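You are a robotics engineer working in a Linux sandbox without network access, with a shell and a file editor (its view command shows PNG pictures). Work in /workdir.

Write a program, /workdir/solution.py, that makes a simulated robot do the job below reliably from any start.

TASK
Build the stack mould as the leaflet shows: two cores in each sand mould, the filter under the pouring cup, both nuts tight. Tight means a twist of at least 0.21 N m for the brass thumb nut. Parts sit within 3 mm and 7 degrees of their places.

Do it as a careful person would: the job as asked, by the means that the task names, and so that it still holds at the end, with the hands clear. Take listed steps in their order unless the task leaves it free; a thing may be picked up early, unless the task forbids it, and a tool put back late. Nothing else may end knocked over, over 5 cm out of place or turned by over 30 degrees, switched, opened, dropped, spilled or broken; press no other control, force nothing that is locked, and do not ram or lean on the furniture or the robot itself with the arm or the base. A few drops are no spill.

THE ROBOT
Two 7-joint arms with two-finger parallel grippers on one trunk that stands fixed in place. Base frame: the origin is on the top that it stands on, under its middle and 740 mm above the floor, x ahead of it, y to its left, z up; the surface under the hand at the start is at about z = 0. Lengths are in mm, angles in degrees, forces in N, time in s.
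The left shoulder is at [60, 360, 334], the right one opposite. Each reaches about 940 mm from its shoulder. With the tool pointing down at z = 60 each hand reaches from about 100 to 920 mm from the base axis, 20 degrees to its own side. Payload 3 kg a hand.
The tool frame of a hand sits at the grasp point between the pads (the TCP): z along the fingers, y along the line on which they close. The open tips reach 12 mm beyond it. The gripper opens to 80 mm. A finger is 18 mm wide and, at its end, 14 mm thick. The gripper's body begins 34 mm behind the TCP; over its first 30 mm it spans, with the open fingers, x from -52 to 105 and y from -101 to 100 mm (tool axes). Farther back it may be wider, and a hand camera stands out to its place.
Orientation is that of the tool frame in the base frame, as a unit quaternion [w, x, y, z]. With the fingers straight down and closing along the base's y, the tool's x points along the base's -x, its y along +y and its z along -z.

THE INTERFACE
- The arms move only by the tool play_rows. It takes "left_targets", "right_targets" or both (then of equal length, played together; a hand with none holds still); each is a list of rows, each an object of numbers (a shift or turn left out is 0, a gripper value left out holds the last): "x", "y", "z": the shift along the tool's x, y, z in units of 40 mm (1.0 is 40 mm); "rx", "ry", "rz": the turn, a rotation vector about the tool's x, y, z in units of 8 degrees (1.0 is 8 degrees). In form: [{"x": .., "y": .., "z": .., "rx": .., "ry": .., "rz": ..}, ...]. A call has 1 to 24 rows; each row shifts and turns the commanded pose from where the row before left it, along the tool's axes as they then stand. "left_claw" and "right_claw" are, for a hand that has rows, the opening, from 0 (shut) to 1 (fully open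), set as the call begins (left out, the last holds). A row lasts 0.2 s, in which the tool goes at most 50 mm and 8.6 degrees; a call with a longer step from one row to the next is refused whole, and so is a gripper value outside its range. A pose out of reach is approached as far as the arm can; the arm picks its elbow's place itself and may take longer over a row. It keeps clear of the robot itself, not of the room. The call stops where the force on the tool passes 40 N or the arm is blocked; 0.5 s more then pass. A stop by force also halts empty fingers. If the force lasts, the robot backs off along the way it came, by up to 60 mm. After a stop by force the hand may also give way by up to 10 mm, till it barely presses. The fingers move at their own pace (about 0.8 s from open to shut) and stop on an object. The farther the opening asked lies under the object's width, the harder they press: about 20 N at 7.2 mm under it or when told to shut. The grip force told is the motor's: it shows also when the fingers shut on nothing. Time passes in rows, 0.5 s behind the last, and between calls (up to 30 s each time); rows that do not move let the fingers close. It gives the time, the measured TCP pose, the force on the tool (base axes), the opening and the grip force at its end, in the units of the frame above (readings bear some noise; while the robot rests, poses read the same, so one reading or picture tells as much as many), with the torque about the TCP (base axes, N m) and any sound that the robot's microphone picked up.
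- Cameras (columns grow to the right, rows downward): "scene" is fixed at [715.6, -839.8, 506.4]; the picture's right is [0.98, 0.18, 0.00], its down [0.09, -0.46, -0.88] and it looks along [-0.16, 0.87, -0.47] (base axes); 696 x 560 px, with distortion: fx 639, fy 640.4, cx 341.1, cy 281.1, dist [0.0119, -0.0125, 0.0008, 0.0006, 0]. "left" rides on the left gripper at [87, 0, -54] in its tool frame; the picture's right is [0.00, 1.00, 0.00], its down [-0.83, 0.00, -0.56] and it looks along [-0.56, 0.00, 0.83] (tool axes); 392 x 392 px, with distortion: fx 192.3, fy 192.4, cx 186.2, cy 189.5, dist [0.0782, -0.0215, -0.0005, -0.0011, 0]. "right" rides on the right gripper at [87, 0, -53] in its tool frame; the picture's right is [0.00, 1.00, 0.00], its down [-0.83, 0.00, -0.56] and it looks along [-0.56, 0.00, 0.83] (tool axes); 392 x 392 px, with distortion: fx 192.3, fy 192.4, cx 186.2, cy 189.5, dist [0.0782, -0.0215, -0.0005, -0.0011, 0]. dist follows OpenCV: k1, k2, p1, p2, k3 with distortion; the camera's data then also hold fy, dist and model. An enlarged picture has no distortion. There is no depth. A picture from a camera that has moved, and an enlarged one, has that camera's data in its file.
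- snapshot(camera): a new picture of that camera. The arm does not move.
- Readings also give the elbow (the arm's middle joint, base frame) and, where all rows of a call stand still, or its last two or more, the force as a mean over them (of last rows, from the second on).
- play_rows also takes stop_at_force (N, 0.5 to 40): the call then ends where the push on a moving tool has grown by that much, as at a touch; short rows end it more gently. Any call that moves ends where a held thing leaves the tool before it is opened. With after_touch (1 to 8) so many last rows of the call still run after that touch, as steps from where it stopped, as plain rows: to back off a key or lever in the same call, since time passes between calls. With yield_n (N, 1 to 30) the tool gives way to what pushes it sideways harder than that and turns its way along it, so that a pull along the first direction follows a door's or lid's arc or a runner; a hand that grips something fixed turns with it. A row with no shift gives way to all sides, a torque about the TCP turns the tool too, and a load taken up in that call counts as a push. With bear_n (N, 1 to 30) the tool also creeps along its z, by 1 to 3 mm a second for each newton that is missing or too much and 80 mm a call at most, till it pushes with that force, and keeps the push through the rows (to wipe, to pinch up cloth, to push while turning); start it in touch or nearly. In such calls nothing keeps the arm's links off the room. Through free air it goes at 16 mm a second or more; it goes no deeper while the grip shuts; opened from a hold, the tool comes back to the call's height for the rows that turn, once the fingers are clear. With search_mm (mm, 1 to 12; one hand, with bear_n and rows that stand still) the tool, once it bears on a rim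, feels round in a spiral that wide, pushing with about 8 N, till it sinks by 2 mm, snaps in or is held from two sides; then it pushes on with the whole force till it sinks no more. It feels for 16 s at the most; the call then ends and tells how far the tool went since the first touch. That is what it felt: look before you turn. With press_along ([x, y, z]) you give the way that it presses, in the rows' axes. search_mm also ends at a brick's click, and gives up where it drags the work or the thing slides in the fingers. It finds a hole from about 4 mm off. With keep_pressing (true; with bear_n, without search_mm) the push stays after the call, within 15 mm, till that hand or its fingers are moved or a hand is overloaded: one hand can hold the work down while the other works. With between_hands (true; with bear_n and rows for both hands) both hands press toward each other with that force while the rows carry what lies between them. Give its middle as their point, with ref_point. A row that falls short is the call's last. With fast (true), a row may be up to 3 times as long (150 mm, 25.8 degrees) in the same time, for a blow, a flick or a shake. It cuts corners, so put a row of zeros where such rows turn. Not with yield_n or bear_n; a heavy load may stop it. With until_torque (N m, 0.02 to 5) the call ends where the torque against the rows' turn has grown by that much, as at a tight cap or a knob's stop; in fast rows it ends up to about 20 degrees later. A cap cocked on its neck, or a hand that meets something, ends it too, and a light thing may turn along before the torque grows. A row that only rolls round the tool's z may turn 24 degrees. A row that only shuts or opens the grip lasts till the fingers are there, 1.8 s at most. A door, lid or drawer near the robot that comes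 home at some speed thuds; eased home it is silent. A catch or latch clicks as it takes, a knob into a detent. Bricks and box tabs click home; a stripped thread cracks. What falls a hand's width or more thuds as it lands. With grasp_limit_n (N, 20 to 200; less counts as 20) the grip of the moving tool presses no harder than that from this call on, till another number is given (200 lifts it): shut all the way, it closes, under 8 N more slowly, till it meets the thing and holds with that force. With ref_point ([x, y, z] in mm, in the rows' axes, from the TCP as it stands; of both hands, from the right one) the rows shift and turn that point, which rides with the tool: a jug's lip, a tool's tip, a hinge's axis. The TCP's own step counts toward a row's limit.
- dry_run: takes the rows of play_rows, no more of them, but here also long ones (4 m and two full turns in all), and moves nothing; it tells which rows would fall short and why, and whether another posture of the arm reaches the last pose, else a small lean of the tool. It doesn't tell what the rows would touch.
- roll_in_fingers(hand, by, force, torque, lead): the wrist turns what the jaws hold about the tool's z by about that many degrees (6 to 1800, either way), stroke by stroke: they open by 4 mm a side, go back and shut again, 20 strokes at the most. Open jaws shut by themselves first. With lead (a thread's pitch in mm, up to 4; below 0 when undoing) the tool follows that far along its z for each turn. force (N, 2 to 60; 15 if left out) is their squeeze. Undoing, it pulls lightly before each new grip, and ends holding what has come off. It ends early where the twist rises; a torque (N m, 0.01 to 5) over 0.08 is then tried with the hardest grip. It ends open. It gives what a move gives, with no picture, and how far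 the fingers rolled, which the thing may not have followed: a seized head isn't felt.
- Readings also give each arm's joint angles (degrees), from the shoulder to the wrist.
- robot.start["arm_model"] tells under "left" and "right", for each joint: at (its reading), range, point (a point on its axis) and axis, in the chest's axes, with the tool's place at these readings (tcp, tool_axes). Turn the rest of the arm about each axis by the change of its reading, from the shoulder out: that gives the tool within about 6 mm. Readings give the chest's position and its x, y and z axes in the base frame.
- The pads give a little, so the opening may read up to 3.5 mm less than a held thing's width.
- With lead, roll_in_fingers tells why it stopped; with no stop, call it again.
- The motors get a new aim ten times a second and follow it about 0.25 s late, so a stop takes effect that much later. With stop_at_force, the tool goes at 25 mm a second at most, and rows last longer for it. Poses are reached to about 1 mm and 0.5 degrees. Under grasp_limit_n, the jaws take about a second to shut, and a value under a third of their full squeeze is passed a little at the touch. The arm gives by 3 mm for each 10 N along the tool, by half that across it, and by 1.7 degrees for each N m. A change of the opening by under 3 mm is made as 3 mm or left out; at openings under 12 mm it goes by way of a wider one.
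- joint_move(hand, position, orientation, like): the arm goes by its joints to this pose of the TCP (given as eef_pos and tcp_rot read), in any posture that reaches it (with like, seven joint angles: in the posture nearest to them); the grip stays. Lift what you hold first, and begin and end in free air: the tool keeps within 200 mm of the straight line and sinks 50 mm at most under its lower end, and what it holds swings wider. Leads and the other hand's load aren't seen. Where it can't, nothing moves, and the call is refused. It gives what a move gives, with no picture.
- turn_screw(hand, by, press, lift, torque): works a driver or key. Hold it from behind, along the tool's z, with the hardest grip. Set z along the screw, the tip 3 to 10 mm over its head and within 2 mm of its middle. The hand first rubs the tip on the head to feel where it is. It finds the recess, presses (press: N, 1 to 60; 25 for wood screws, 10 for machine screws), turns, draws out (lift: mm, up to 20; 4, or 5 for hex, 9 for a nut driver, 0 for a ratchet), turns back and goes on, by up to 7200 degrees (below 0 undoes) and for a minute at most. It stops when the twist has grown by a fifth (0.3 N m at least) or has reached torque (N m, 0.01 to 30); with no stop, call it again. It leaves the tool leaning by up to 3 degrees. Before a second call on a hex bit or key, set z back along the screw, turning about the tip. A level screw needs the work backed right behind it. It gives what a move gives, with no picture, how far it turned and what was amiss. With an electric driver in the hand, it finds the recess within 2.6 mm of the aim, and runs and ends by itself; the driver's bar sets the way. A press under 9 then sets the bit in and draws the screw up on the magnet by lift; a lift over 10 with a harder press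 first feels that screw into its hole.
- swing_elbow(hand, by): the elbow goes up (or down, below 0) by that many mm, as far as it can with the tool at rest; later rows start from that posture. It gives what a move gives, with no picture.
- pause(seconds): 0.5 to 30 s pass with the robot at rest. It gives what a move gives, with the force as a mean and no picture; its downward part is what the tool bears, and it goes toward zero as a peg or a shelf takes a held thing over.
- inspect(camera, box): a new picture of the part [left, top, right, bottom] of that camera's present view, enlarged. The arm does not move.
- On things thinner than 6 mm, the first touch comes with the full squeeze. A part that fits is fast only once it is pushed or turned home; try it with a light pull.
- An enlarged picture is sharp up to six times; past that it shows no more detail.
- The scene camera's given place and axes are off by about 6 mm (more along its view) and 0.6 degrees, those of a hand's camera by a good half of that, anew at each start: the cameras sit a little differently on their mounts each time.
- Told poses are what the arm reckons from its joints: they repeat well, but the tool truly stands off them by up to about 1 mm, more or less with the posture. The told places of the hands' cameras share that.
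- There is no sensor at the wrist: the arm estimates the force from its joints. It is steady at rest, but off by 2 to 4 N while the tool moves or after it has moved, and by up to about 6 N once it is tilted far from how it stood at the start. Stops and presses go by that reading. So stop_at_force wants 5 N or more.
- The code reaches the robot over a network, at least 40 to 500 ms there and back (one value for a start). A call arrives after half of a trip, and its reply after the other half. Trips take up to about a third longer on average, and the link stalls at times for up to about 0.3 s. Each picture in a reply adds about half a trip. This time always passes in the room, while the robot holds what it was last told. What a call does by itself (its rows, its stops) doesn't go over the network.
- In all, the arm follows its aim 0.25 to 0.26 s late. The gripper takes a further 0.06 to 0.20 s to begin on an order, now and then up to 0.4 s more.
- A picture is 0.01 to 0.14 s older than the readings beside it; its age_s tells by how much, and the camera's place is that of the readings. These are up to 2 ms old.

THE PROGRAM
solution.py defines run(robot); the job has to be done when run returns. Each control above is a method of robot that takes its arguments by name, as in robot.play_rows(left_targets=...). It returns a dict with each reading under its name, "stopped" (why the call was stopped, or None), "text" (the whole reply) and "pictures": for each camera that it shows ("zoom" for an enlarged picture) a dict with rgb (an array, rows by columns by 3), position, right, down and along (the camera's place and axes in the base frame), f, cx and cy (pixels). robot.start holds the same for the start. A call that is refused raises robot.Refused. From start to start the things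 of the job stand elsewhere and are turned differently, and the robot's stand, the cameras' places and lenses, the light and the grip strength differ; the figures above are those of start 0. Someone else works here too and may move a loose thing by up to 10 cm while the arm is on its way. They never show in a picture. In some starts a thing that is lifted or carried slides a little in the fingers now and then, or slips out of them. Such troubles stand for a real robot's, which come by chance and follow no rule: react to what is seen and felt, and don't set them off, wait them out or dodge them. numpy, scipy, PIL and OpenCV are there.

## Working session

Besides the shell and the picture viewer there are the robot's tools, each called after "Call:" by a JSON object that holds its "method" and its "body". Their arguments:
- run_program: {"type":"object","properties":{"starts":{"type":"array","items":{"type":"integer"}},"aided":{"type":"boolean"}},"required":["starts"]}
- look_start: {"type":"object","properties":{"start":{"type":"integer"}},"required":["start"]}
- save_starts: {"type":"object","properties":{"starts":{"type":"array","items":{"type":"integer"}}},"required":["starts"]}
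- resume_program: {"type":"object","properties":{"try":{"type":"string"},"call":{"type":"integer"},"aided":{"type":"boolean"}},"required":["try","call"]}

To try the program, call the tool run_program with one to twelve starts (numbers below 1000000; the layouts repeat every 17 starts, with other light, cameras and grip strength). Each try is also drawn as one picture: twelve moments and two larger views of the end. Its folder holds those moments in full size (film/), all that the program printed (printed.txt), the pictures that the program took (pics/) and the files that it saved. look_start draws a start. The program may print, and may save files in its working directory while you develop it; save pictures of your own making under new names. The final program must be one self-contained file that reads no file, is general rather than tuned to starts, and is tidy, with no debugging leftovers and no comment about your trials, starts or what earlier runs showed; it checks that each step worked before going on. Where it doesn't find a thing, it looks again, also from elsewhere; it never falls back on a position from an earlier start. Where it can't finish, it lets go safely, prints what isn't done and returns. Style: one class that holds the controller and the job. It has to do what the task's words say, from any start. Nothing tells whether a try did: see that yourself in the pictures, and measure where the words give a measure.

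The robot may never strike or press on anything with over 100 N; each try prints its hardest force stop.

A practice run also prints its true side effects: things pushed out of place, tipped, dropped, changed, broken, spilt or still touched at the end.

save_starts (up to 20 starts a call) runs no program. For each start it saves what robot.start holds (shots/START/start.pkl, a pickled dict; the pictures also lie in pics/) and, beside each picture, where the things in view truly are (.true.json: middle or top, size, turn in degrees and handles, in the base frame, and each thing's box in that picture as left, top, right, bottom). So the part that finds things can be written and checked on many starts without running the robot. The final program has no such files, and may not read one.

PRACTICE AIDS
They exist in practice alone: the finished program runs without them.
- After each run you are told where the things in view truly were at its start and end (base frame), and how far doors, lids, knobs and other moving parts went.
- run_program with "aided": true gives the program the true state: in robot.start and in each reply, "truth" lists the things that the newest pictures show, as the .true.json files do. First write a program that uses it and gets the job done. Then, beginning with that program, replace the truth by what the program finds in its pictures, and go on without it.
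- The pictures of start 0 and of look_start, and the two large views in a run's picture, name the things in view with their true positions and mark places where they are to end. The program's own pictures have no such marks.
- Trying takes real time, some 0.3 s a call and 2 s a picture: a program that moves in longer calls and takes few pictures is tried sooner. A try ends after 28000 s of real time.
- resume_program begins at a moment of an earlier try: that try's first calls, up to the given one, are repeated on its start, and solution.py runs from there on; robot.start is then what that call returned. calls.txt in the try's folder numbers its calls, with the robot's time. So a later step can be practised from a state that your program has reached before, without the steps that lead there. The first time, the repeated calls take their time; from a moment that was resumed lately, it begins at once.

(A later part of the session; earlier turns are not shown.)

```bash
cd /workdir; sed -n '490,595p' runs/043_start141/printed.txt | grep -v "^     \(mould\|core\|base\|cover\|nut\|cup\|collar\)" | cut -c1-220
```

```text
STEP 14 filter 0 call 492 t 736 real 1515
  PLAN 0.9s filter [597.4 126.7   9.3] yaw 0.0 lean 0.0 s0.69 left final True w30 c3.3 [598.4 127.6  22.3] tw -70 tilt -16 roll -0 -> [486.   47.9 169.2] tw 8 tilt -16 roll 0
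      #494 t741 l n15 [598.2 127.7  93.3] e[-0.2  0.1  0.4] r0.3 F[-4.  1.  0.] M[-0.2  -0.6   0.14] w42.9 g0.1 q[  -1   32   23  113    3   44 -122] sag6  
      #495 t742 l n2 [598.2 127.8  85.9] e[-0.2  0.2  0.6] r0.4 F[-3.  0. -0.] M[-0.03 -0.47  0.11] w42.9 g0.1 q[  -1   33   22  113    2   44 -121] sag7  
   confirm v143 True filter [597.5 126.2   9.3] yaw 0.0 lean 0.0 s0.69 moved [ 0.1 -0.5  0. ] sup [0.72] | true [597.0, 127.0, 9.0] -172.0 0
      #497 t745 l n10 [598.4 126.9  40. ] e[-0.1 -0.2 -0.3] r0.4 F[-3.  1.  1.] M[-0.02 -0.42  0.1 ] w42.9 g0.0 q[   0   39   21  112    1   39 -121] sag7  
   confirm v144 True filter [597.4 126.2   9.3] yaw 0.0 lean 0.0 s0.69 moved [-0.1 -0.1  0. ] sup [0.71 0.57] | true [597.0, 127.0, 9.0] -172.0 0
      #499 t746 l n2 [598.3 126.9  32.6] e[-0.1 -0.2 -0.5] r0.3 F[-3. -0. -1.] M[ 0.05 -0.41  0.12] w42.9 g0.1 q[   0   40   21  112    1   38 -121] sag7  
      #500 t748 l n4 [598.5 126.8  22.6] e[ 0.1 -0.3  0.3] r0.3 F[-2. -0.  1.] M[ 0.17 -0.39  0.05] w42.9 g0.0 q[   0   41   21  111    0   38 -121] sag8  
      #501 t749 l n1 [598.5 126.8  22.5] e[ 0.   0.  -0.1] r0.0 F[-3. -0.  1.] M[ 0.19 -0.56  0.02] w28.9 g20.2 q[   0   41   21  111    0   38 -121] sag8  
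      #502 t750 l n3 [598.5 126.8  38.3] e[ 0.   0.  -0.2] r0.1 F[-3. -2. -1.] M[ 0.21 -0.44 -0.08] w28.7 g19.7 q[   0   39   21  112    1   39 -121] sag7  
      #503 t753 l n12 [486.6  47.4 226.2] e[ 0.5 -0.3  0.8] r0.3 F[-2. -1.  1.] M[ 0.22 -0.15 -0.04] w28.7 g19.5 q[  7   1  28 138  19  30 -55] sag1  
   holder v145 cover [486.   46.5 141.1] yaw 142.4 lean 0.0 s0.00 moved [-0.4  -0.05 -0.14] sup [0.82 0.83] | true [486.0, 47.0, 141.0] 142.0 0
      #505 t754 l n1 [485.8  47.4 225.2] e[ 0.1 -0.3 -0.1] r0.2 F[-4.  0.  1.] M[ 0.12 -0.35 -0.01] w28.7 g19.6 q[  7   1  28 138  19  29 -54] sag1  
      #506 t756 l n4 [485.9  47.9 191.7] e[0.2 0.2 0.4] r0.2 F[-3. -0. -0.] M[-0.01 -0.32  0.14] w28.7 g20.0 q[  7   6  28 140  18  24 -54] sag1  
   held v146 turn 2.1 shift [ 0.11  0.14 -0.02] sup [0.47] filter [486.3  46.9 178.5] yaw 64.5 lean 2.1 s0.00 | true [486.0, 47.0, 178.0] -108.0 0
   holder v146 cover [486.4  46.6 141.3] yaw 142.4 lean 0.0 s0.00 moved [0.36 0.07 0.22] sup [0.78 0.78] | true [486.0, 47.0, 141.0] 142.0 0
      #508 t758 l n3 [486.3  47.3 183.3] e[ 0.3 -0.  -0.2] r0.3 F[-1. -0. -0.] M[-0.01 -0.11  0.02] w28.7 g19.6 q[  8   7  28 140  17  23 -54] sag1  
      #509 t759 l n1 [486.4  47.2 178.6] e[ 0.4 -0.1 -0.4] r0.4 F[-2. -1. -1.] M[ 0.03 -0.28  0.1 ] w28.7 g20.0 q[  8   8  28 140  17  22 -54] sag1  
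      #510 t761 l n8 [486.6  47.2 169.3] e[ 0.6 -0.1  3.8] r0.1 F[-5. -0.  9.] M[ 0.02 -0.19 -0.02] w28.7 g20.0 q[  8   9  28 140  16  20 -54] sag1  
   ledge 6 r0 True h-0.2
   insert True
      #511 t762 l n1 [486.4  47.5 167.5] e[-0.2  0.3 -1.8] r0.0 F[-4. -0. -0.] M[-0.07 -0.47  0.09] w42.6 g0.0 q[  8  10  28 140  16  20 -54] sag1  
      #512 t764 l n4 [486.1  47.2 201.4] e[-0.3 -0.3 -1.1] r0.0 F[-4. -0. -2.] M[-0.15 -0.57 -0.03] w42.6 g0.1 q[  7   4  28 139  18  25 -54] sag1  
   seated v147 True filter [487.1  46.2 156.6] yaw 142.4 lean 0.0 s0.00 off [ 0.7 -0.4  0.3] sup [0.8] | true [487.0, 46.0, 156.0] -108.0 0
STEP 15 plate 0 call 513 t 764 real 1575
  PLAN 0.3s plate [709.6 353.   26.3] yaw 133.8 lean 1.6 s0.71 left final True w56 c3.8 [692.2 371.4  37.1] tw -2 tilt -16 roll -1 -> [466.   61.6 168. ] tw 44 tilt -15 roll 0
      #515 t767 l n7 [466.   61.7 273. ] e[-0.   0.1 -1. ] r0.2 F[ 0. -1. -2.] M[ 0.06 -0.07 -0.04] w69.7 g0.0 q[  6 -10  30 143  10  31  -9] sag1  
   holder v148 base [485.9  46.4  96.8] yaw 142.4 lean 0.0 s0.54 moved [0.05 0.09 0.1 ] sup [0.75 0.77] | true [486.0, 46.0, 97.0] 142.0 0
      #517 t769 l n4 [465.4  62.1 222.6] e[-0.6  0.4 -0.4] r0.1 F[-0. -1. -1.] M[ 0.09 -0.01  0.05] w69.7 g0.0 q[  5  -4  32 146   5  22  -5] sag1  
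   holder v149 base [486.1  46.3  96.6] yaw 142.3 lean 0.0 s0.54 moved [ 0.22 -0.15 -0.18] sup [0.76 0.76] | true [486.0, 46.0, 97.0] 142.0 0
      #519 t773 l n14 [692.  371.8 100.3] e[-0.2  0.4 -0.4] r0.4 F[-2.  1.  1.] M[-0.12 -0.15  0.16] w69.7 g0.1 q[-20  32  18 116  10  24 -60] sag4  
   confirm v150 True plate [711.5 353.5  23.8] yaw 133.7 lean 0.1 s0.71 moved [ 1.9  0.5 -2.5] sup [0.89] | true [711.0, 354.0, 24.0] 134.0 0
      #521 t776 l n10 [694.5 371.4  54.1] e[ 0.3 -0.2  0.3] r0.4 F[-3.  0. -0.] M[ 0.03 -0.29  0.09] w69.7 g0.1 q[-18  38  16 114   8  20 -59] sag5  
   confirm v151 True plate [711.5 353.4  23.9] yaw 133.7 lean 0.2 s0.71 moved [ 0.  -0.1  0.1] sup [0.86 0.88] | true [711.0, 354.0, 24.0] 134.0 0
      #523 t777 l n2 [694.3 371.9  47.1] e[0.  0.4 0.7] r0.1 F[-2. -1.  0.] M[ 0.07 -0.23  0.06] w69.7 g0.0 q[-17  39  15 114   7  19 -59] sag5  
      #524 t778 l n4 [694.3 370.6  34.9] e[ 0.  -0.9 -0.3] r0.1 F[-0. -2. -1.] M[-0.01 -0.08  0.09] w69.7 g0.0 q[-17  40  15 113   7  18 -59] sag4  
      #525 t780 l n1 [694.3 370.7  35. ] e[0.  0.1 0.1] r0.0 F[-1. -2. -1.] M[-0.03 -0.18  0.13] w55.6 g34.3 q[-17  40  15 113   7  18 -59] sag4  
      #526 t781 l n3 [693.9 370.4  50.6] e[-0.4 -0.3 -0.4] r0.1 F[-0.  0. -2.] M[-0.03 -0.01 -0.04] w55.6 g34.1 q[-17  38  15 114   7  20 -58] sag4  
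   !play: the plate is not in the fingers
Trying again: the plate is not in the fingers
      #528 t784 l n1 [624.8 276.8 120.8] e[-0.2 -0.3 -0.1] r0.2 F[-1.  0. -2.] M[-0.09 -0.32 -0.04] w70.1 g0.1 q[-10  21  18 131  10  17 -47] sag2  
      #529 t786 l n9 [624.4 277.  160.8] e[-0.4  0.2  0. ] r0.2 F[-1. -1. -0.] M[ 0.   -0.24  0.  ] w70.1 g0.0 q[-11  16  18 131  11  23 -47] sag2  
      #530 t789 l n12 [440.1 371.4 440.4] e[ 0.1  0.3 -0.2] r0.3 F[-1.  0. -1.] M[-0.05 -0.26  0.03] w80.0 g0.0 q[-13 -20  10 121   2  98  -4] sag1  
      #537 t792 l n8 [650.1 331.1 439.7] e[ 0.1 -0.  -0.9] r0.1 F[-3.  1.  1.] M[-0.08 -0.47  0.01] w80.0 g0.1 q[ -8  21  14  73  -3 106   5] sag1  
      #544 t796 l n11 [399.9 469.8 330.4] e[-0.1 -0.2  0.4] r0.4 F[-1. -0.  0.] M[-0.12 -0.15  0.07] w80.0 g0.1 q[-20 -34   2 152   1  63 -19] sag0  
      #545 t799 r n12 [ 250.2 -190.7  440. ] e[-0.4 -0.6 -0.5] r0.3 F[-1.  2. -1.] M[-0.15 -0.11  0.07] w80.0 g0.0 q[ 18 -46  10 140  15 102  26] sag3  
      #552 t803 r n11 [ 560.5 -130.9  440.3] e[-0.1 -0.8 -0.2] r0.3 F[-0.  1. -1.] M[-0.06 -0.03  0.05] w80.0 g0.0 q[ 14  10   9  87   6 100  23] sag1  
     filter [485.4  45.6 156.5] yaw 142.1 lean 0.0 s0.00
     plate [672.6 305.3  17.3] yaw 134.5 lean 0.4 s0.72
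  SURVEY missing [] t 802.8
STEP 15 plate 0 call 558 t 803 real 1665
      #559 t818 r n13 [ 400.1 -468.9  330.1] e[0.1 1.1 0.1] r0.2 F[-1.  2.  1.] M[-0.21 -0.05 -0.04] w80.0 g0.1 q[ -3 -35 -14 152  -9  63 -10] sag4  
  PLAN 0.5s plate [672.6 305.3  17.3] yaw 134.5 lean 0.4 s0.72 left final True w56 c2.1 [672.6 305.3  26.8] tw 5 tilt -0 roll -0 -> [484.2  45.7 166.1] tw 44 tilt 0 roll 0
      #561 t822 l n15 [484.9  45.  274.2] e[ 0.7 -0.7  0.2] r0.2 F[-2. -0.  0.] M[-0.16 -0.33  0.  ] w69.9 g0.1 q[  5   1  31 127   0  53  -1] sag1  
   holder v176 base [485.8  46.1  97. ] yaw 142.3 lean 0.0 s0.54 moved [1.62 0.46 0.36] sup [0.79 0.79] | true [486.0, 46.0, 97.0] 142.0 0
      #563 t824 l n4 [485.1  45.5 224. ] e[ 0.2  0.5 -0.2] r0.1 F[-2.  0. -1.] M[ 0.03 -0.31  0.15] w69.9 g0.0 q[  6   6  31 130  -4  46   1] sag1  
   holder v177 base [485.9  46.3  97. ] yaw 142.3 lean 0.0 s0.54 moved [ 0.14  0.13 -0.01] sup [0.74 0.75] | true [486.0, 46.0, 97.0] 142.0 0
      #565 t828 l n12 [672.8 305.8  87.7] e[0.2 0.5 0.7] r0.3 F[-2. -0.  1.] M[ 0.1  -0.46  0.06] w69.9 g0.1 q[-13  33  18 112 -16  37 -30] sag5  
   confirm v178 True plate [674.2 305.7  14.3] yaw 134.4 lean 0.1 s0.72 moved [ 1.6  0.5 -3. ] sup [0.89] | true [674.0, 306.0, 14.0] 135.0 0
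      #567 t830 l n10 [674.5 306.1  39.1] e[0.2 0.4 0.2] r0.1 F[-2.  0.  2.] M[ 0.09 -0.33  0.07] w69.9 g0.1 q[-11  40  16 110 -18  33 -29] sag5  
   confirm v179 True plate [674.4 305.7  14.3] yaw 134.4 lean 0.1 s0.72 moved [ 0.1 -0.   0. ] sup [0.81 0.88] | true [674.0, 306.0, 14.0] 135.0 0
      #569 t832 l n2 [674.2 306.2  33.2] e[-0.2  0.5  0.3] r0.2 F[-3. -0. -0.] M[ 0.19 -0.4   0.06] w69.9 g0.1 q[-11  40  15 110 -19  32 -28] sag5  
      #570 t833 l n4 [674.2 305.7  23.5] e[-0.2  0.  -0.3] r0.1 F[-2. -1.  0.] M[ 0.14 -0.25 -0.02] w69.9 g0.1 q[-10  42  15 110 -19  32 -28] sag5  
      #571 t835 l n1 [674.2 305.6  23.5] e[ 0.  -0.1  0. ] r0.2 F[-2. -0.  0.] M[ 0.11 -0.21 -0.02] w55.6 g33.7 q[-10  42  15 110 -19  32 -28] sag5  
      #572 t836 l n3 [674.5 305.7  39.8] e[0.3 0.1 0.3] r0.0 F[-2. -1. -5.] M[-0.05 -0.37 -0.08] w55.6 g34.2 q[-11  40  16 110 -18  33 -29] sag6  
      #573 t839 l n13 [485.3  45.3 228.7] e[-0.6 -1.  -0.5] r0.4 F[-2.  0. -2.] M[-0.11 -0.12  0.07] w55.6 g33.9 q[  5   5  32 129  -4  46   2] sag1  
   held v180 turn 0.4 shift [-0.25  0.27 -0.25] sup [0.87] plate [485.8  45.3 219.7] yaw 142.0 lean 0.7 s0.00 | true [486.0, 45.0, 219.0] 142.0 0
   hover False
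   insert False
      #575 t840 l n3 [485.3  46.7 228.5] e[-0.2  0.4 -0.5] r0.4 F[-2.  2. -2.] M[-0.3  -0.14  0.07] w55.6 g33.7 q[  5   5  32 130  -4  46   2] sag0  
   held v181 turn 0.2 shift [ 0.   -0.    0.03] sup [0.88] plate [485.8  46.7 219.5] yaw 142.5 lean 0.2 s0.00 | true [486.0, 47.0, 219.0] 143.0 0
      #577 t842 l n4 [485.7  46.3 214.2] e[ 0.2  0.  -0.8] r0.3 F[-4. -0. -1.] M[-0.14 -0.44  0.06] w55.6 g34.0 q[  5   7  32 130  -5  44   2] sag1  
      #578 t843 l n1 [485.6  46.3 209.9] e[ 0.1  0.  -0.6] r0.3 F[-2.  1. -2.] M[-0.19 -0.27  0.08] w55.6 g33.7 q[  5   8  32 130  -5  44   2] sag2  
      #579 t844 l n6 [485.4  46.1 199.6] e[-0.1 -0.2 -0.4] r0.3 F[-0. -0. -1.] M[-0.01 -0.12  0.  ] w55.6 g33.4 q[  5   9  31 131  -6  42   3] sag1  
   held v182 turn 0.0 shift [ 0.04  0.   -0.04] sup [0.88] plate [485.8  46.1 190.6] yaw 142.1 lean 0.1 s0.00 | true [486.0, 46.0, 190.0] 142.0 0
   ledge 41 r0 True h33.7
      #581 t846 l n2 [485.5  45.7 183.9] e[-0.  -0.6 -0. ] r0.3 F[-1. -1. -1.] M[ 0.13 -0.11  0.12] w55.6 g33.6 q[  6  10  30 131  -8  40   5] sag2  
      #582 t848 l n6 [485.3  46.4 174. ] e[-0.2  0.1  0.6] r0.3 F[-3. -0. -2.] M[ 0.22 -0.49  0.05] w55.6 g34.2 q[  6  12  30 131  -9  39   5] sag2  
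   held v183 turn 0.0 shift [0.01 0.   0.01] sup [0.86] plate [485.7  46.4 165. ] yaw 142.6 lean 0.1 s0.00 | true [486.0, 46.0, 165.0] 143.0 0
   ledge 14.5 r0 True h8.1
      #584 t848 l n1 [485.5  46.3 170.2] e[-0.   0.   0.3] r0.2 F[-1.  0.  0.] M[ 0.1  -0.27  0.02] w55.6 g33.8 q[  6  12  30 131 -10  38   5] sag2  
      #585 t850 l n5 [485.5  46.7 166.5] e[-0.   0.4  3.1] r0.2 F[-0.  0. -1.] M[ 0.21 -0.07  0.  ] w55.6 g34.4 q[  6  13  30 131 -10  38   6] sag3 stopped in row 5 (left hand): TOUCH 
   insert True
      #586 t851 l n1 [485.6  46.7 166.5] e[0.1 0.  0. ] r0.0 F[-0.  0. -0.] M[ 0.16 -0.14 -0.01] w69.7 g0.0 q[  6  13  30 131 -10  38   6] sag3  
      #587 t853 l n4 [485.1  46.2 201.2] e[-0.5 -0.5 -0.3] r0.0 F[-1.  0. -1.] M[-0.05 -0.26  0.  ] w69.7 g0.0 q[  6   8  31 131  -6  42   3] sag2  
   seated v184 True plate [485.6  46.7 157.5] yaw 142.1 lean 0.0 s0.00 off [-0.3  0.5  0.5] sup [0.74] | true [486.0, 47.0, 157.0] 142.0 0
```

```bash
cd /workdir; sed -n '655,672p;743,900p' runs/043_start141/printed.txt | grep -v "^     \(mould\|core\|cover\|cup\|collar\)" | cut -c1-210
```

```text
STEP 18 nut -75 call 637 t 919 real 1885
  PLAN 0.2s nut [806.8 191.4  18.2] yaw 4.0 lean 0.6 s0.78 left final True w29 c1.6 [806.8 191.5  25.9] tw -34 tilt -1 roll -0 -> [545.3   1.1 187.5] tw -10 tilt 0 roll 0
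      #639 t921 l n7 [545.4   1.5 274.8] e[0.1 0.4 0.8] r0.2 F[-1. -2.  0.] M[ 0.2  -0.21  0.  ] w41.9 g0.1 q[  4  15  34 111 -10  57 -48] sag4  
   holder v197 base [486.3  46.3  97.2] yaw 142.3 lean 0.0 s0.54 moved [ 0.31 -0.66  0.69] sup [0.85 0.85] | true [486.0, 46.0, 97.0] 142.0 0
      #641 t923 l n4 [544.3   1.8 225. ] e[-1.1  0.3  0.2] r0.1 F[-2.  0.  2.] M[-0.06 -0.3   0.03] w41.9 g0.1 q[  6  19  33 113 -13  51 -46] sag5  
   holder v198 base [486.2  46.5  97.5] yaw 142.3 lean 0.0 s0.54 moved [-0.13  0.19  0.37] sup [0.8  0.82] | true [486.0, 46.0, 97.0] 142.0 0
      #643 t927 l n12 [807.3 191.2 104.7] e[ 0.5 -0.3  0.4] r0.1 F[-2.  0. -0.] M[ 0.09 -0.23 -0.08] w41.9 g0.1 q[  0  58  21  65 -19  60 -71] sag8  
      #644 t928 l n2 [807.5 191.2  91.8] e[ 0.7 -0.3  1. ] r0.1 F[-2.  1.  1.] M[-0.14 -0.27  0.07] w41.9 g0.0 q[  0  59  20  65 -20  59 -71] sag8  
   confirm v199 True nut [807.2 191.3  18.1] yaw 4.0 lean 0.0 s0.78 moved [ 0.5 -0.  -0.1] sup [0.29] 
      #646 t931 l n10 [807.1 191.1  46. ] e[-0.1 -0.2  0.3] r0.3 F[-2.  1.  1.] M[-0.15 -0.36  0.02] w41.9 g0.0 q[  1  64  19  63 -20  56 -71] sag9  
   confirm v200 True nut [807.1 191.2  18.1] yaw 4.0 lean 0.0 s0.78 moved [-0.2 -0.1  0. ] sup [0.14 0.2 ] 
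      #648 t932 l n2 [807.2 191.2  37.5] e[ 0.1 -0.  -0.3] r0.3 F[-4. -2.  1.] M[ 0.14 -0.43  0.  ] w41.9 g0.1 q[  1  65  19  62 -20  56 -71] sag8  
      #649 t934 l n4 [807.9 191.1  25.9] e[ 0.8 -0.1  0.1] r0.3 F[-3.  2.  1.] M[-0.33 -0.41 -0.06] w41.9 g0.1 q[  2  66  18  61 -21  55 -71] sag7  
      #650 t935 l n1 [807.8 191.3  25.4] e[-0.1  0.2 -0.5] r0.2 F[-3.  2.  1.] M[-0.3  -0.33 -0.05] w29.5 g19.8 q[  2  66  18  61 -21  55 -71] sag7  
      #651 t936 l n3 [807.2 191.3  41.9] e[-0.6  0.   0.5] r0.2 F[-3.  0. -1.] M[ 0.04 -0.32 -0.03] w29.5 g20.1 q[  1  64  19  63 -21  56 -71] sag8  
   !play: the nut is not in the fingers
Trying again: the nut is not in the fingers
      #653 t939 l n1 [750.6 150.   96.6] e[0.1 0.  0. ] r0.0 F[-2.  0.  0.] M[ 0.05 -0.38  0.03] w42.1 g0.1 q[  1  49  21  83 -20  51 -64] sag8  
STEP 19 nut 75 call 732 t 1208 real 2652
  PLAN 18.8s nut [856.8 223.   18.1] yaw 6.6 lean 0.4 s0.74 left final False w29 c2.0 [855.5 222.5  26.6] tw 73 tilt -16 roll 0 -> [718.8 220.7  25.8] tw 27 tilt -16 roll 0
      #734 t1232 l n21 [856.5 221.3  99.4] e[ 1.  -1.2 -0.2] r0.3 F[-2. -0. -1.] M[ 0.13 -0.27 -0.05] w41.7 g0.0 q[ 18  59 -10  67   1  41  31] sag2  
      #735 t1233 l n2 [855.3 222.3  91.7] e[-0.2 -0.2 -0.9] r0.4 F[-1. -3. -0.] M[ 0.35 -0.14  0.04] w41.7 g0.0 q[ 18  59 -10  67   1  41  31] sag2  
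   confirm v237 True nut [856.7 223.5  18. ] yaw 6.6 lean 0.0 s0.74 moved [-0.   0.5 -0.1] sup [0.31] 
      #737 t1236 l n9 [855.2 223.3  47.9] e[-0.2  0.3  0.4] r0.3 F[-2. -1.  1.] M[ 0.13 -0.29  0.16] w41.7 g0.2 q[ 17  64 -10  64   1  38  32] sag3  
   confirm v238 True nut [856.8 223.5  18.1] yaw 6.6 lean 0.0 s0.74 moved [0.1 0.1 0.1] sup [0.32 0.18] 
      #739 t1237 l n2 [855.2 222.7  39. ] e[-0.3 -0.4 -0.2] r0.3 F[-2. -1. -0.] M[-0.01 -0.26  0.12] w41.7 g0.0 q[ 17  65 -10  64   1  38  32] sag3  
      #740 t1238 l n5 [855.5 223.2  26.1] e[-0.   0.1 -0.5] r0.2 F[ 0.  1. -1.] M[-0.02 -0.02  0.12] w41.7 g0.2 q[ 17  67 -10  63   1  37  32] sag3  
      #741 t1239 l n1 [855.6 223.4  26.1] e[0.1 0.2 0. ] r0.1 F[-0.  0.  0.] M[ 0.03 -0.03  0.11] w27.6 g13.6 q[ 17  67 -10  63   1  37  32] sag2  
      #742 t1240 l n3 [855.6 223.9  42. ] e[ 0.   0.5 -0.1] r0.1 F[-1.  1. -2.] M[-0.04 -0.18  0.07] w27.6 g20.3 q[ 17  65 -10  64   1  37  32] sag2  
      #743 t1243 l n9 [718.2 220.5  56.4] e[-0.6 -0.2  0.6] r0.1 F[-2. -2. -3.] M[ 0.25 -0.2   0.03] w27.6 g20.6 q[  0  41  12 109  -6  16 -17] sag3  
   held v239 turn 1.0 shift [ 0.27  0.22 -0.26] sup [0.75] nut [719.1 220.3  48.6] yaw -42.0 lean 1.0 s0.00 
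      #745 t1245 l n6 [719.3 220.   29.8] e[ 0.5 -0.7 -0.5] r0.1 F[-2. -2. -0.] M[ 0.3  -0.3   0.21] w27.6 g19.9 q[  0  45  11 107  -6  14 -17] sag4  
      #746 t1247 l n5 [719.2 221.1  26.4] e[0.4 0.4 2.6] r0.1 F[-2. -1.  1.] M[ 0.31 -0.26  0.13] w27.6 g20.2 q[  0  45  11 107  -7  13 -17] sag4 stopped in row 5 (left hand): TOUCH 
      #747 t1248 l n1 [719.2 221.   26.3] e[ 0.  -0.1 -0.1] r0.0 F[-2. -1.  1.] M[ 0.31 -0.25  0.12] w42.5 g0.2 q[  0  45  11 107  -7  13 -17] sag4  
      #748 t1249 l n4 [719.1 220.6  61.8] e[-0.1 -0.4  0.5] r0.0 F[-2. -2.  0.] M[ 0.29 -0.07  0.09] w42.5 g0.0 q[  0  40  12 109  -6  16 -17] sag3  
STEP 19 nut 75 call 748 t 1249 real 2731
  PLAN 0.2s nut [720.  220.9  17.3] yaw 0.0 lean 0.0 s0.00 left final True w29 c1.4 [720.  220.9  25. ] tw -33 tilt 0 roll 0 -> [426.8  92.1 188.3] tw -11 tilt 0 roll 0
      #750 t1253 l n13 [424.9  93.1 272.4] e[-1.9  1.  -1.6] r0.4 F[-1. -0.  0.] M[ 0.   -0.19 -0.16] w42.5 g0.1 q[ -1 -15  37 141  11  51 -64] sag5  
      #751 t1254 l n2 [426.4  92.3 273.5] e[-0.4  0.2 -0.5] r0.3 F[-3.  0. -1.] M[-0.03 -0.4  -0.19] w42.5 g0.1 q[ -1 -15  37 141  11  52 -64] sag3  
   holder v240 base [486.3  46.2  97. ] yaw 142.2 lean 0.0 s0.54 moved [ 0.16 -0.01 -0.22] sup [0.91 0.91] | true [486.0, 46.0, 97.0] 142.0 0
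      #753 t1256 l n4 [426.2  91.8 223.4] e[-0.2 -0.5 -0.1] r0.0 F[-2. -0. -1.] M[ 0.07 -0.34  0.17] w42.5 g0.0 q[ -2  -8  38 144   7  43 -61] sag2  
   holder v241 base [486.2  46.8  98.2] yaw 142.2 lean 0.0 s0.54 moved [-0.1   0.65  1.21] sup [0.83 0.86] | true [486.0, 46.0, 97.0] 142.0 0
      #755 t1259 l n12 [719.8 220.7 101.5] e[-0.2 -0.2 -1.5] r0.4 F[-3. -0. -0.] M[-0.07 -0.33  0.09] w42.5 g0.0 q[ -6  41  21  97 -19  46 -67] sag7  
      #756 t1260 l n2 [720.1 220.1  89.7] e[ 0.1 -0.8  0.1] r0.5 F[-2. -1.  1.] M[ 0.16 -0.13  0.13] w42.5 g0.1 q[ -6  42  20  97 -19  44 -67] sag8  
   confirm v242 True nut [720.4 219.8  17.3] yaw 0.0 lean 0.0 s0.00 moved [ 0.4 -1.1 -0. ] sup [0.28] 
      #758 t1263 l n10 [720.8 220.   44.6] e[0.4 0.2 0. ] r0.3 F[-1. -1.  1.] M[ 0.14 -0.14  0.07] w42.5 g0.0 q[ -6  47  20  95 -22  41 -65] sag9  
   confirm v243 True nut [720.5 219.5  17.4] yaw -0.0 lean 0.0 s0.00 moved [ 0.1 -0.2  0.1] sup [0.17 0.2 ] 
      #760 t1264 l n2 [720.6 220.1  36.8] e[ 0.1  0.6 -0. ] r0.3 F[-3. -0.  0.] M[ 0.15 -0.34  0.08] w42.5 g0.1 q[ -5  48  19  95 -23  40 -65] sag9  
      #761 t1266 l n4 [720.7 219.4  25.7] e[ 0.2 -0.1  0.6] r0.6 F[-2. -1.  0.] M[ 0.19 -0.38  0.12] w42.5 g0.0 q[ -5  50  19  94 -23  40 -64] sag8  
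      #762 t1267 l n1 [720.7 219.3  25.4] e[ 0.  -0.1 -0.3] r0.2 F[-1. -0.  1.] M[ 0.13 -0.3   0.15] w29.2 g20.3 q[ -5  50  19  94 -23  40 -64] sag8  
      #763 t1268 l n3 [720.5 219.2  41.8] e[-0.2 -0.1  0.4] r0.1 F[-4. -1. -2.] M[ 0.16 -0.38  0.  ] w29.1 g20.4 q[ -6  48  20  95 -22  41 -65] sag9  
      #764 t1271 l n13 [426.6  93.9 233.5] e[-0.3  1.4  0.9] r0.4 F[-1. -2. -1.] M[ 0.21 -0.06 -0.05] w29.1 g19.8 q[ -3 -10  39 144   9  44 -63] sag3  
   held v244 turn 0.5 shift [-0.95  0.21 -0.5 ] sup [0.83] nut [426.8  93.1 226. ] yaw -1.7 lean 0.2 s0.00 
   holder v244 base [485.7  45.8  97.2] yaw 142.2 lean 0.0 s0.54 moved [-0.47 -1.01 -1.02] sup [0.75 0.75] | true [486.0, 46.0, 97.0] 142.0 0
      #766 t1273 l n5 [425.9  92.7 216.7] e[-0.3  0.3 -0.4] r0.3 F[-2. -0.  0.] M[ 0.04 -0.24  0.09] w29.1 g20.3 q[ -3  -8  39 145   8  42 -61] sag1  
      #767 t1274 l n1 [426.1  92.5 213. ] e[-0.1  0.1  0.4] r0.3 F[-2. -1.  0.] M[ 0.2  -0.25  0.07] w29.1 g19.9 q[ -3  -7  40 144   7  41 -60] sag2  
      #768 t1276 l n7 [426.2  92.2 201.8] e[-0.  -0.2 -0.3] r0.3 F[-2. -1.  0.] M[ 0.12 -0.33  0.05] w29.1 g20.0 q[ -3  -5  40 145   5  39 -59] sag1  
   ledge 21 r0 True h13.7
      #769 t1278 l n10 [426.4  92.  196. ] e[ 0.2 -0.4  7.9] r0.2 F[-4. -2.  2.] M[ 0.23 -0.54  0.12] w29.1 g19.5 q[ -3  -4  40 145   4  38 -59] sag1 stopped in row 6 (left hand): TOUCH 
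   insert True
SCREW call 770
    roll_in_fingers 1800 t 1342.2 [426.2, 91.9, 190.5] elbow [111.9, 317.0, 654.1] q [  20   -3   16  146    2   37 -182] 960.0 6 None 
    roll_in_fingers 1133 t 1392.4 [425.0, 90.6, 185.4] elbow [116.1, 315.1, 653.0] q [  22   -2   14  146    1   36 -182] 671.0 5 the force on the tool passed its limit at 93 N (the readings are from after the 
    roll_in_fingers 400 t 1429.4 [430.8, 85.8, 183.7] elbow [121.0, 312.9, 651.1] q [ 19  -1  17 145   2  35 -43] 400.0 4 None 
      #774 t1430 l n1 [430.8  85.8 183.7] e[0. 0. 0.] r0.0 F[-3. -0. -1.] M[ 0.22 -0.42 -0.03] w42.5 g0.0 q[ 19  -1  17 145   2  35 -43] sag1  
      #775 t1432 l n4 [430.   86.  218.7] e[-0.8  0.2  0. ] r0.2 F[-3. -1.  1.] M[ 0.29 -0.38  0.05] w42.5 g0.1 q[ 19  -6  17 144   4  41 -44] sag1  
      #780 t1434 l n5 [513.9  86.7 252.8] e[0.5 0.3 0.5] r0.2 F[-3. -1.  0.] M[ 0.14 -0.31  0.09] w80.0 g0.1 q[ 17   4  16 125  -6  54 -45] sag-0  
      #782 t1436 l n8 [355.8  -3.8 213.5] e[-0.6 -0.1 -0.7] r0.3 F[0. 1. 0.] M[ 0.16 -0.14  0.15] w80.0 g0.0 q[ 36  22  24 109 -22  95 -12] sag4  
      #784 t1438 l n8 [365.7  87.  252.6] e[0.3 0.6 0.3] r0.1 F[-4. -1. -1.] M[ 0.19 -0.57 -0.15] w80.0 g0.1 q[ 26 -16  17 147   2  52 -40] sag1  
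   study v248 True nut [426.2  92.8 179.8] yaw 142.2 lean 0.2 s0.00 -> nut [431.1  86.2 181.1] yaw 4.5 lean 0.6 s0.70 
   seated v248 False nut [431.1  86.2 181.1] yaw 4.5 lean 0.6 s0.70 off [ 4.7 -5.5  0.6] sup [0.16 0.23 0.24] 
STEP 19 nut 75 call 785 t 1438 real 3370
  PLAN 0.3s nut [431.1  86.2 181.1] yaw 4.5 lean 0.6 s0.70 left final True w29 c1.5 [431.2  86.1 188.8] tw 44 tilt 1 roll 0 -> [426.4  91.8 188.2] tw 43 tilt 0 roll 0
      #787 t1444 l n8 [426.4  91.4 274. ] e[-0.  -0.4  0. ] r0.3 F[-3. -2.  1.] M[ 0.26 -0.47  0.09] w41.1 g0.0 q[ 19 -12  18 141   4  51  -5] sag1  
   holder v249 base [490.4  40.6  97.1] yaw 142.2 lean 0.0 s0.54 moved [ 4.69 -5.27 -0.1 ] sup [0.27 0.6 ] | true [490.0, 41.0, 97.0] 142.0 0
      #789 t1446 l n4 [426.5  91.3 223.8] e[ 0.1 -0.1 -0.2] r0.1 F[-2. -0. -0.] M[ 0.12 -0.15 -0.02] w41.1 g0.1 q[ 18  -7  18 144   3  43  -4] sag1  
   holder v250 base [490.3  40.8  97.4] yaw 142.2 lean 0.0 s0.54 moved [-0.13  0.2   0.3 ] sup [0.59 0.59] | true [490.0, 41.0, 97.0] 142.0 0
      #791 t1447 l n3 [431.   85.8 253.8] e[-0.2 -0.3  0. ] r0.3 F[-3. -2. -0.] M[ 0.24 -0.2  -0.14] w41.1 g0.0 q[ 18  -9  18 140   3  48  -4] sag1  
   confirm v251 True nut [431.2  86.4 181. ] yaw 4.5 lean 0.0 s0.70 moved [ 0.1  0.2 -0.1] sup [0.73] 
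      #793 t1450 l n10 [430.9  86.5 209.3] e[-0.3  0.1  0.6] r0.3 F[-3. -1.  1.] M[ 0.22 -0.31  0.09] w41.1 g0.0 q[ 18  -4  18 143   2  40  -2] sag0  
   confirm v252 True nut [431.4  86.3 181. ] yaw 4.5 lean 0.0 s0.70 moved [ 0.1 -0.1  0. ] sup [0.72 0.72] 
      #795 t1452 l n2 [431.1  86.2 200.3] e[-0.3 -0.1 -0.4] r0.4 F[-4. -1.  1.] M[ 0.18 -0.49  0.16] w41.1 g0.0 q[ 18  -3  18 144   2  39  -2] sag0  
      #796 t1453 l n4 [431.1  86.4 188.7] e[-0.3  0.1  0. ] r0.4 F[-3. -0.  2.] M[ 0.1  -0.26  0.11] w41.1 g0.0 q[ 18  -2  18 144   1  37  -2] sag0  
      #797 t1454 l n1 [430.9  86.1 188.5] e[-0.2 -0.3 -0.2] r0.2 F[-4. -3. -0.] M[ 0.35 -0.1   0.13] w27.6 g18.0 q[ 18  -1  18 144   1  37  -1] sag0  
   !play: the nut is not in the fingers
Trying again: the nut is not in the fingers
      #799 t1458 l n1 [431.1  85.8 204.3] e[-0.1  0.  -0.1] r0.0 F[-3. -0. -0.] M[ 0.08 -0.33  0.08] w42.2 g0.1 q[ 18  -3  18 144   2  39  -2] sag1  
      #800 t1460 l n9 [431.4  86.5 243.8] e[ 0.3  0.7 -0.5] r0.0 F[-3.  0.  1.] M[ 0.2  -0.41 -0.08] w42.2 g0.0 q[ 18  -8  18 142   4  46  -4] sag1  
      #801 t1463 l n12 [483.9 379.4 439.8] e[-0.3  1.2 -0.8] r0.4 F[-3. -1.  0.] M[ 0.24 -0.4  -0.09] w80.0 g0.0 q[  0 -12  -2 113  -1  98  -2] sag1  
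      #808 t1466 l n8 [695.1 337.8 439.8] e[ 0.9 -0.4 -0.8] r0.3 F[-3. -0.  1.] M[ 0.08 -0.59 -0.05] w80.0 g0.1 q[  2  34   0  52   1 114   2] sag-0  
      #815 t1471 l n12 [400.3 470.8 329.3] e[ 0.3  0.8 -0.7] r0.5 F[-2.  0.  2.] M[-0.07 -0.23  0.04] w80.0 g0.1 q[ -8 -34  -9 152  -6  62 -13] sag1  
      #816 t1474 r n12 [ 294.1 -183.3  440.4] e[-0.8 -0.3 -0.1] r0.4 F[-1.  2. -1.] M[-0.28 -0.06  0.08] w80.0 g0.0 q[  7 -39  17 135  16 101  19] sag6  
      #823 t1477 r n11 [ 605.3 -122.9  440. ] e[ 0.4  0.1 -0.5] r0.3 F[-2.  3. -0.] M[-0.42 -0.24  0.21] w80.0 g0.0 q[  6  21  19  74   2 104  25] sag1  
      #830 t1493 r n14 [ 399.5 -470.   329.6] e[-0.5  0.  -0.4] r0.2 F[-2.  4. -1.] M[-0.37 -0.12  0.11] w80.0 g0.1 q[-14 -34  -4 152  -2  62 -16] sag0  
      #834 t1497 l n17 [714.9 112.1 110.4] e[ 0.2  0.3 -0.7] r0.1 F[-1. -1. -1.] M[ 0.18 -0.2  -0.02] w80.0 g0.0 q[14 44  7 86 -3 55 35] sag2  
      #836 t1502 l n17 [791.6  88.2 111. ] e[-0.1  0.4 -0.1] r0.4 F[-3. -2.  1.] M[ 0.21 -0.25 -0.02] w80.0 g0.1 q[ 10  62  21  56 -26  66 -75] sag8  
      #838 t1505 l n13 [733.2  27.6 110.6] e[ 0.1  0.8 -0.5] r0.2 F[-2.  0.  1.] M[ 0.02 -0.34 -0.05] w80.0 g0.1 q[   2   56   35   77  -37   54 -142] sag24  
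    swing_elbow 24 t 1506.2 [733.1, 27.4, 111.1] elbow [339.0, 264.0, 475.0] q [  14   50   16   78  -18   49 -150] None None None 
   study v279 True cup [740.2  92.2  38.7] yaw 1.1 lean 0.3 s0.53 -> cup [741.6  91.8  36.6] yaw 0.0 lean 0.0 s0.69 
     base [488.2  40.5  97.4] yaw 142.2 lean 0.0 s0.54
     filter [489.4  40.4 157.3] yaw 142.2 lean 0.0 s0.00
     plate [487.9  40.9 157.9] yaw 142.1 lean 0.0 s0.00
     nut [547.1  -5.8 181. ] yaw 142.2 lean 0.0 s0.00
  SURVEY missing ['nut'] t 1506.2
STEP 19 nut 75 call 840 t 1506 real 3494
      #845 t1512 l n12 [426.6  43.7 251.1] e[-0.3  1.9 -2. ] r0.4 F[-2. -0.  1.] M[ 0.14 -0.26 -0.08] w80.0 g0.0 q[  12   -8   29  141    3   41 -163] sag1  
      #846 t1513 l n2 [426.9  42.  252.5] e[ 0.   0.2 -0.6] r0.3 F[-3. -1.  1.] M[ 0.19 -0.29 -0.1 ] w80.0 g0.0 q[  12   -7   30  140    3   42 -162] sag1  
      #848 t1516 l n12 [387.3 122.  252.9] e[ 0.5  0.7 -0.2] r0.2 F[-3.  0.  1.] M[ 0.05 -0.48  0.12] w80.0 g0.1 q[  4 -22  34 151   9  48 -92] sag7  
      #850 t1519 l n12 [385.1  33.1 253.1] e[-0.6  0.3 -0. ] r0.3 F[-3. -0.  2.] M[ 0.02 -0.35 -0.06] w80.0 g0.1 q[-10 -11  54 137  11  55  -4] sag4  
   study v283 True nut [428.9  86.5 180.7] yaw 142.2 lean 0.0 s0.00 -> nut [430.8  86.2 181.2] yaw 6.0 lean 0.3 s0.72 
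   seated v283 True nut [430.8  86.2 181.2] yaw 6.0 lean 0.0 s0.72 off [ 1.8 -0.2  0.5] sup [0.61 0.68 0.53] 
STEP 20 nut -75 call 851 t 1519 real 3514
      #852 t1524 l n15 [401.6 470.4 329.5] e[ 1.6  0.4 -0.5] r0.3 F[-2. -1.  1.] M[ 0.26 -0.3  -0.09] w80.0 g0.1 q[-33 -35  14 152   9  63 -26] sag4  
      #853 t1528 r n16 [547.8  -5.8 253.8] e[ 0.7 -0.   0.5] r0.3 F[-2.  1. -1.] M[-0.29 -0.12  0.02] w42.4 g0.1 q[ 18  14  19 112  -6  54 -42] sag2  
   confirm v284 True nut [549.8  -5.3 180.9] yaw 142.2 lean 0.0 s0.00 moved [ 2.8  0.5 -0. ] sup [0.65] 
      #855 t1531 r n10 [550.6  -5.7 207.7] e[ 0.8 -0.4 -0.5] r0.2 F[-4.  4. -1.] M[-0.33 -0.34  0.04] w42.4 g0.1 q[ 18  19  18 114  -8  49 -41] sag2  
   confirm v285 True nut [550.   -5.5 180.8] yaw 142.2 lean 0.0 s0.00 moved [ 0.1 -0.3 -0.1] sup [0.31 0.25] 
      #857 t1532 r n2 [550.3  -5.5 200.1] e[ 0.3  0.  -0.2] r0.2 F[-2.  4. -2.] M[-0.29 -0.18  0.08] w42.4 g0.1 q[ 18  20  18 114  -8  48 -41] sag2  
      #858 t1534 r n4 [550.5  -5.7 188.8] e[ 0.5 -0.2  0.3] r0.3 F[-3.  3. -1.] M[-0.32 -0.29  0.14] w42.4 g0.1 q[ 19  21  18 114  -9  46 -41] sag2  
SCREW call 858
    roll_in_fingers 431 t 1552.4 [548.8, -5.7, 187.8] elbow [215.9, -262.1, 603.9] q [ 29  20   8 115  -4  46  34] 129.0 3 the twist at the wrist rose to the torque asked for 
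      #860 t1554 r n1 [548.9  -5.7 187.7] e[ 0.1  0.  -0.1] r0.0 F[ 0.  3. -1.] M[-0.51  0.05  0.  ] w41.9 g0.0 q[ 29  20   8 115  -4  46  34] sag1  
      #861 t1555 r n4 [549.1  -5.8 222.8] e[ 0.2 -0.1  0.1] r0.0 F[-3.  3. -1.] M[-0.35 -0.39 -0.02] w41.9 g0.0 q[ 28  17   8 114  -3  50  33] sag0  
   seated v286 True nut [548.7  -5.7 181.3] yaw 142.2 lean 0.0 s0.00 off [ 1.3 -0.2  0.6] sup [0.66] 
STEP 21 cup 0 call 862 t 1555 real 3621
      #863 t1561 r n16 [ 399.7 -470.3  330.3] e[-0.3 -0.3  0.3] r0.3 F[-2.  4. -1.] M[-0.43 -0.15 -0.03] w41.9 g0.1 q[  2 -36 -19 151 -12  64  -8] sag7  
  PLAN 1.7s cup [741.6  91.8  36.6] yaw 0.0 lean 0.0 s0.69 left final True w56 c1.4 [741.6  91.8  60.6] tw -6 tilt 0 roll -0 -> [487.9  40.9 203.9] tw 8 tilt 0 roll 0
      #865 t1566 l n18 [742.2  91.9 128.2] e[0.6 0.1 0.6] r0.1 F[-3.  0.  0.] M[ 0.06 -0.43 -0.14] w69.9 g0.1 q[  1  50  29  79 -26  58 -38] sag14  
   confirm v287 True cup [742.2  91.8  36.6] yaw 0.0 lean 0.0 s0.69 moved [0.6 0.  0. ] sup [0.12] 
      #867 t1570 l n10 [741.7  91.3  80.9] e[-0.5 -0.5 -1.7] r0.1 F[-2.  0.  1.] M[-0.03 -0.28  0.13] w69.9 g0.0 q[  2  55  27  78 -27  54 -37] sag15  
   confirm v288 True cup [742.1  91.8  36.6] yaw 0.0 lean 0.0 s0.69 moved [-0.2  0.   0. ] sup [0.15 0.11] 
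      #869 t1571 l n2 [741.7  91.1  73.4] e[-0.4 -0.7 -0.4] r0.2 F[-4.  0.  2.] M[ 0.04 -0.47  0.06] w69.9 g0.0 q[  2  56  27  78 -28  53 -37] sag14  
      #870 t1572 l n5 [742.2  91.5  60. ] e[ 0.1 -0.3 -0.6] r0.5 F[-2.  1.  2.] M[-0.06 -0.39  0.16] w69.9 g0.1 q[  2  57  26  77 -28  52 -37] sag15  
      #871 t1574 l n1 [742.1  91.3  60. ] e[-0.1 -0.2  0. ] r0.0 F[-2.  1.  2.] M[-0.06 -0.39  0.16] w55.6 g20.4 q[  2  57  26  77 -28  52 -37] sag15  
      #872 t1575 l n3 [741.5  91.1  75.6] e[-0.6 -0.2 -0.4] r0.2 F[-2. -0.  1.] M[ 0.01 -0.46  0.02] w55.6 g20.0 q[  2  55  27  78 -27  53 -37] sag15  
      #873 t1578 l n11 [488.   40.9 262.7] e[-0.2  0.9 -0.6] r0.4 F[-2. -0.  1.] M[ 0.21 -0.39  0.18] w55.6 g20.4 q[-10   3  46 127  -3  51 -35] sag1  
   holder v289 plate [489.6  39.9 157.1] yaw 142.2 lean 0.0 s0.00 moved [ 1.71 -0.99 -0.8 ] sup [0.79 0.81] | true [490.0, 40.0, 157.0] 142.0 0
      #875 t1579 l n1 [489.2  38.9 262. ] e[-0.7 -0.1 -0.5] r0.5 F[-2. -0.  1.] M[ 0.14 -0.35  0.25] w55.6 g19.7 q[ -9   4  46 126  -4  51 -35] sag1  
      #876 t1581 l n4 [489.8  39.2 228.9] e[-0.1  0.2  0.4] r0.3 F[-3. -2.  0.] M[ 0.3  -0.59  0.17] w55.5 g19.3 q[ -8   8  46 128  -8  47 -32] sag2  
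   held v290 turn 0.9 shift [0.09 0.18 1.49] sup [0.16] cup [489.7  40.2 204. ] yaw -1.7 lean 0.7 s0.00 
   holder v290 plate [489.7  40.1 157.5] yaw 142.2 lean 0.0 s0.00 moved [0.11 0.15 0.4 ] sup [0.7  0.71] | true [490.0, 40.0, 157.0] 142.0 0
      #878 t1582 l n2 [489.8  39.  222.6] e[-0.2  0.3  0.2] r0.3 F[-2. -0.  1.] M[ 0.19 -0.4   0.2 ] w55.5 g19.5 q[ -8   9  45 128  -8  46 -31] sag2  
      #879 t1583 l n1 [489.8  38.1 217.2] e[-0.2 -0.6 -0.7] r0.2 F[-4. -1.  1.] M[ 0.07 -0.44  0.19] w55.5 g19.2 q[ -8  10  45 128 -10  46 -30] sag2  
      #880 t1585 l n6 [490.4  38.6 207.5] e[ 0.4 -0.1  0.1] r0.2 F[-3.  0.  1.] M[ 0.11 -0.42  0.2 ] w55.5 g19.2 q[ -7  11  44 128 -11  44 -29] sag3  
   ledge 10 r0 True h3.1
      #881 t1587 l n4 [490.2  39.  204.6] e[0.2 0.3 2.7] r0.2 F[-2.  0.  2.] M[ 0.12 -0.29  0.2 ] w55.5 g19.5 q[ -7  11  44 128 -12  44 -29] sag4 stopped in row 4 (left hand): TOUCH 
   insert True
      #882 t1588 l n1 [490.2  38.9 204.5] e[ 0.  -0.1 -0.1] r0.1 F[-2. -0.  1.] M[ 0.13 -0.28  0.2 ] w70.5 g0.1 q[ -7  11  44 128 -12  44 -29] sag4  
      #883 t1589 l n4 [489.9  38.9 239.7] e[-0.3  0.   0.2] r0.1 F[-3. -1.  1.] M[ 0.12 -0.32  0.02] w70.5 g0.0 q[ -8   7  45 127  -7  48 -33] sag1  
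   seated v291 True cup [490.   40.2 179.8] yaw 142.2 lean 0.0 s0.00 off [0.3 0.1 0.3] sup [0.58] 
      #885 t1593 l n15 [400.5 470.9 328.6] e[ 0.5  0.9 -1.4] r0.5 F[-2. -1.  1.] M[ 0.21 -0.28 -0.13] w70.5 g0.0 q[-34 -35  15 152  10  63 -26] sag5  
The stack mould is built.
                                                                                                                                                                                                                  
```

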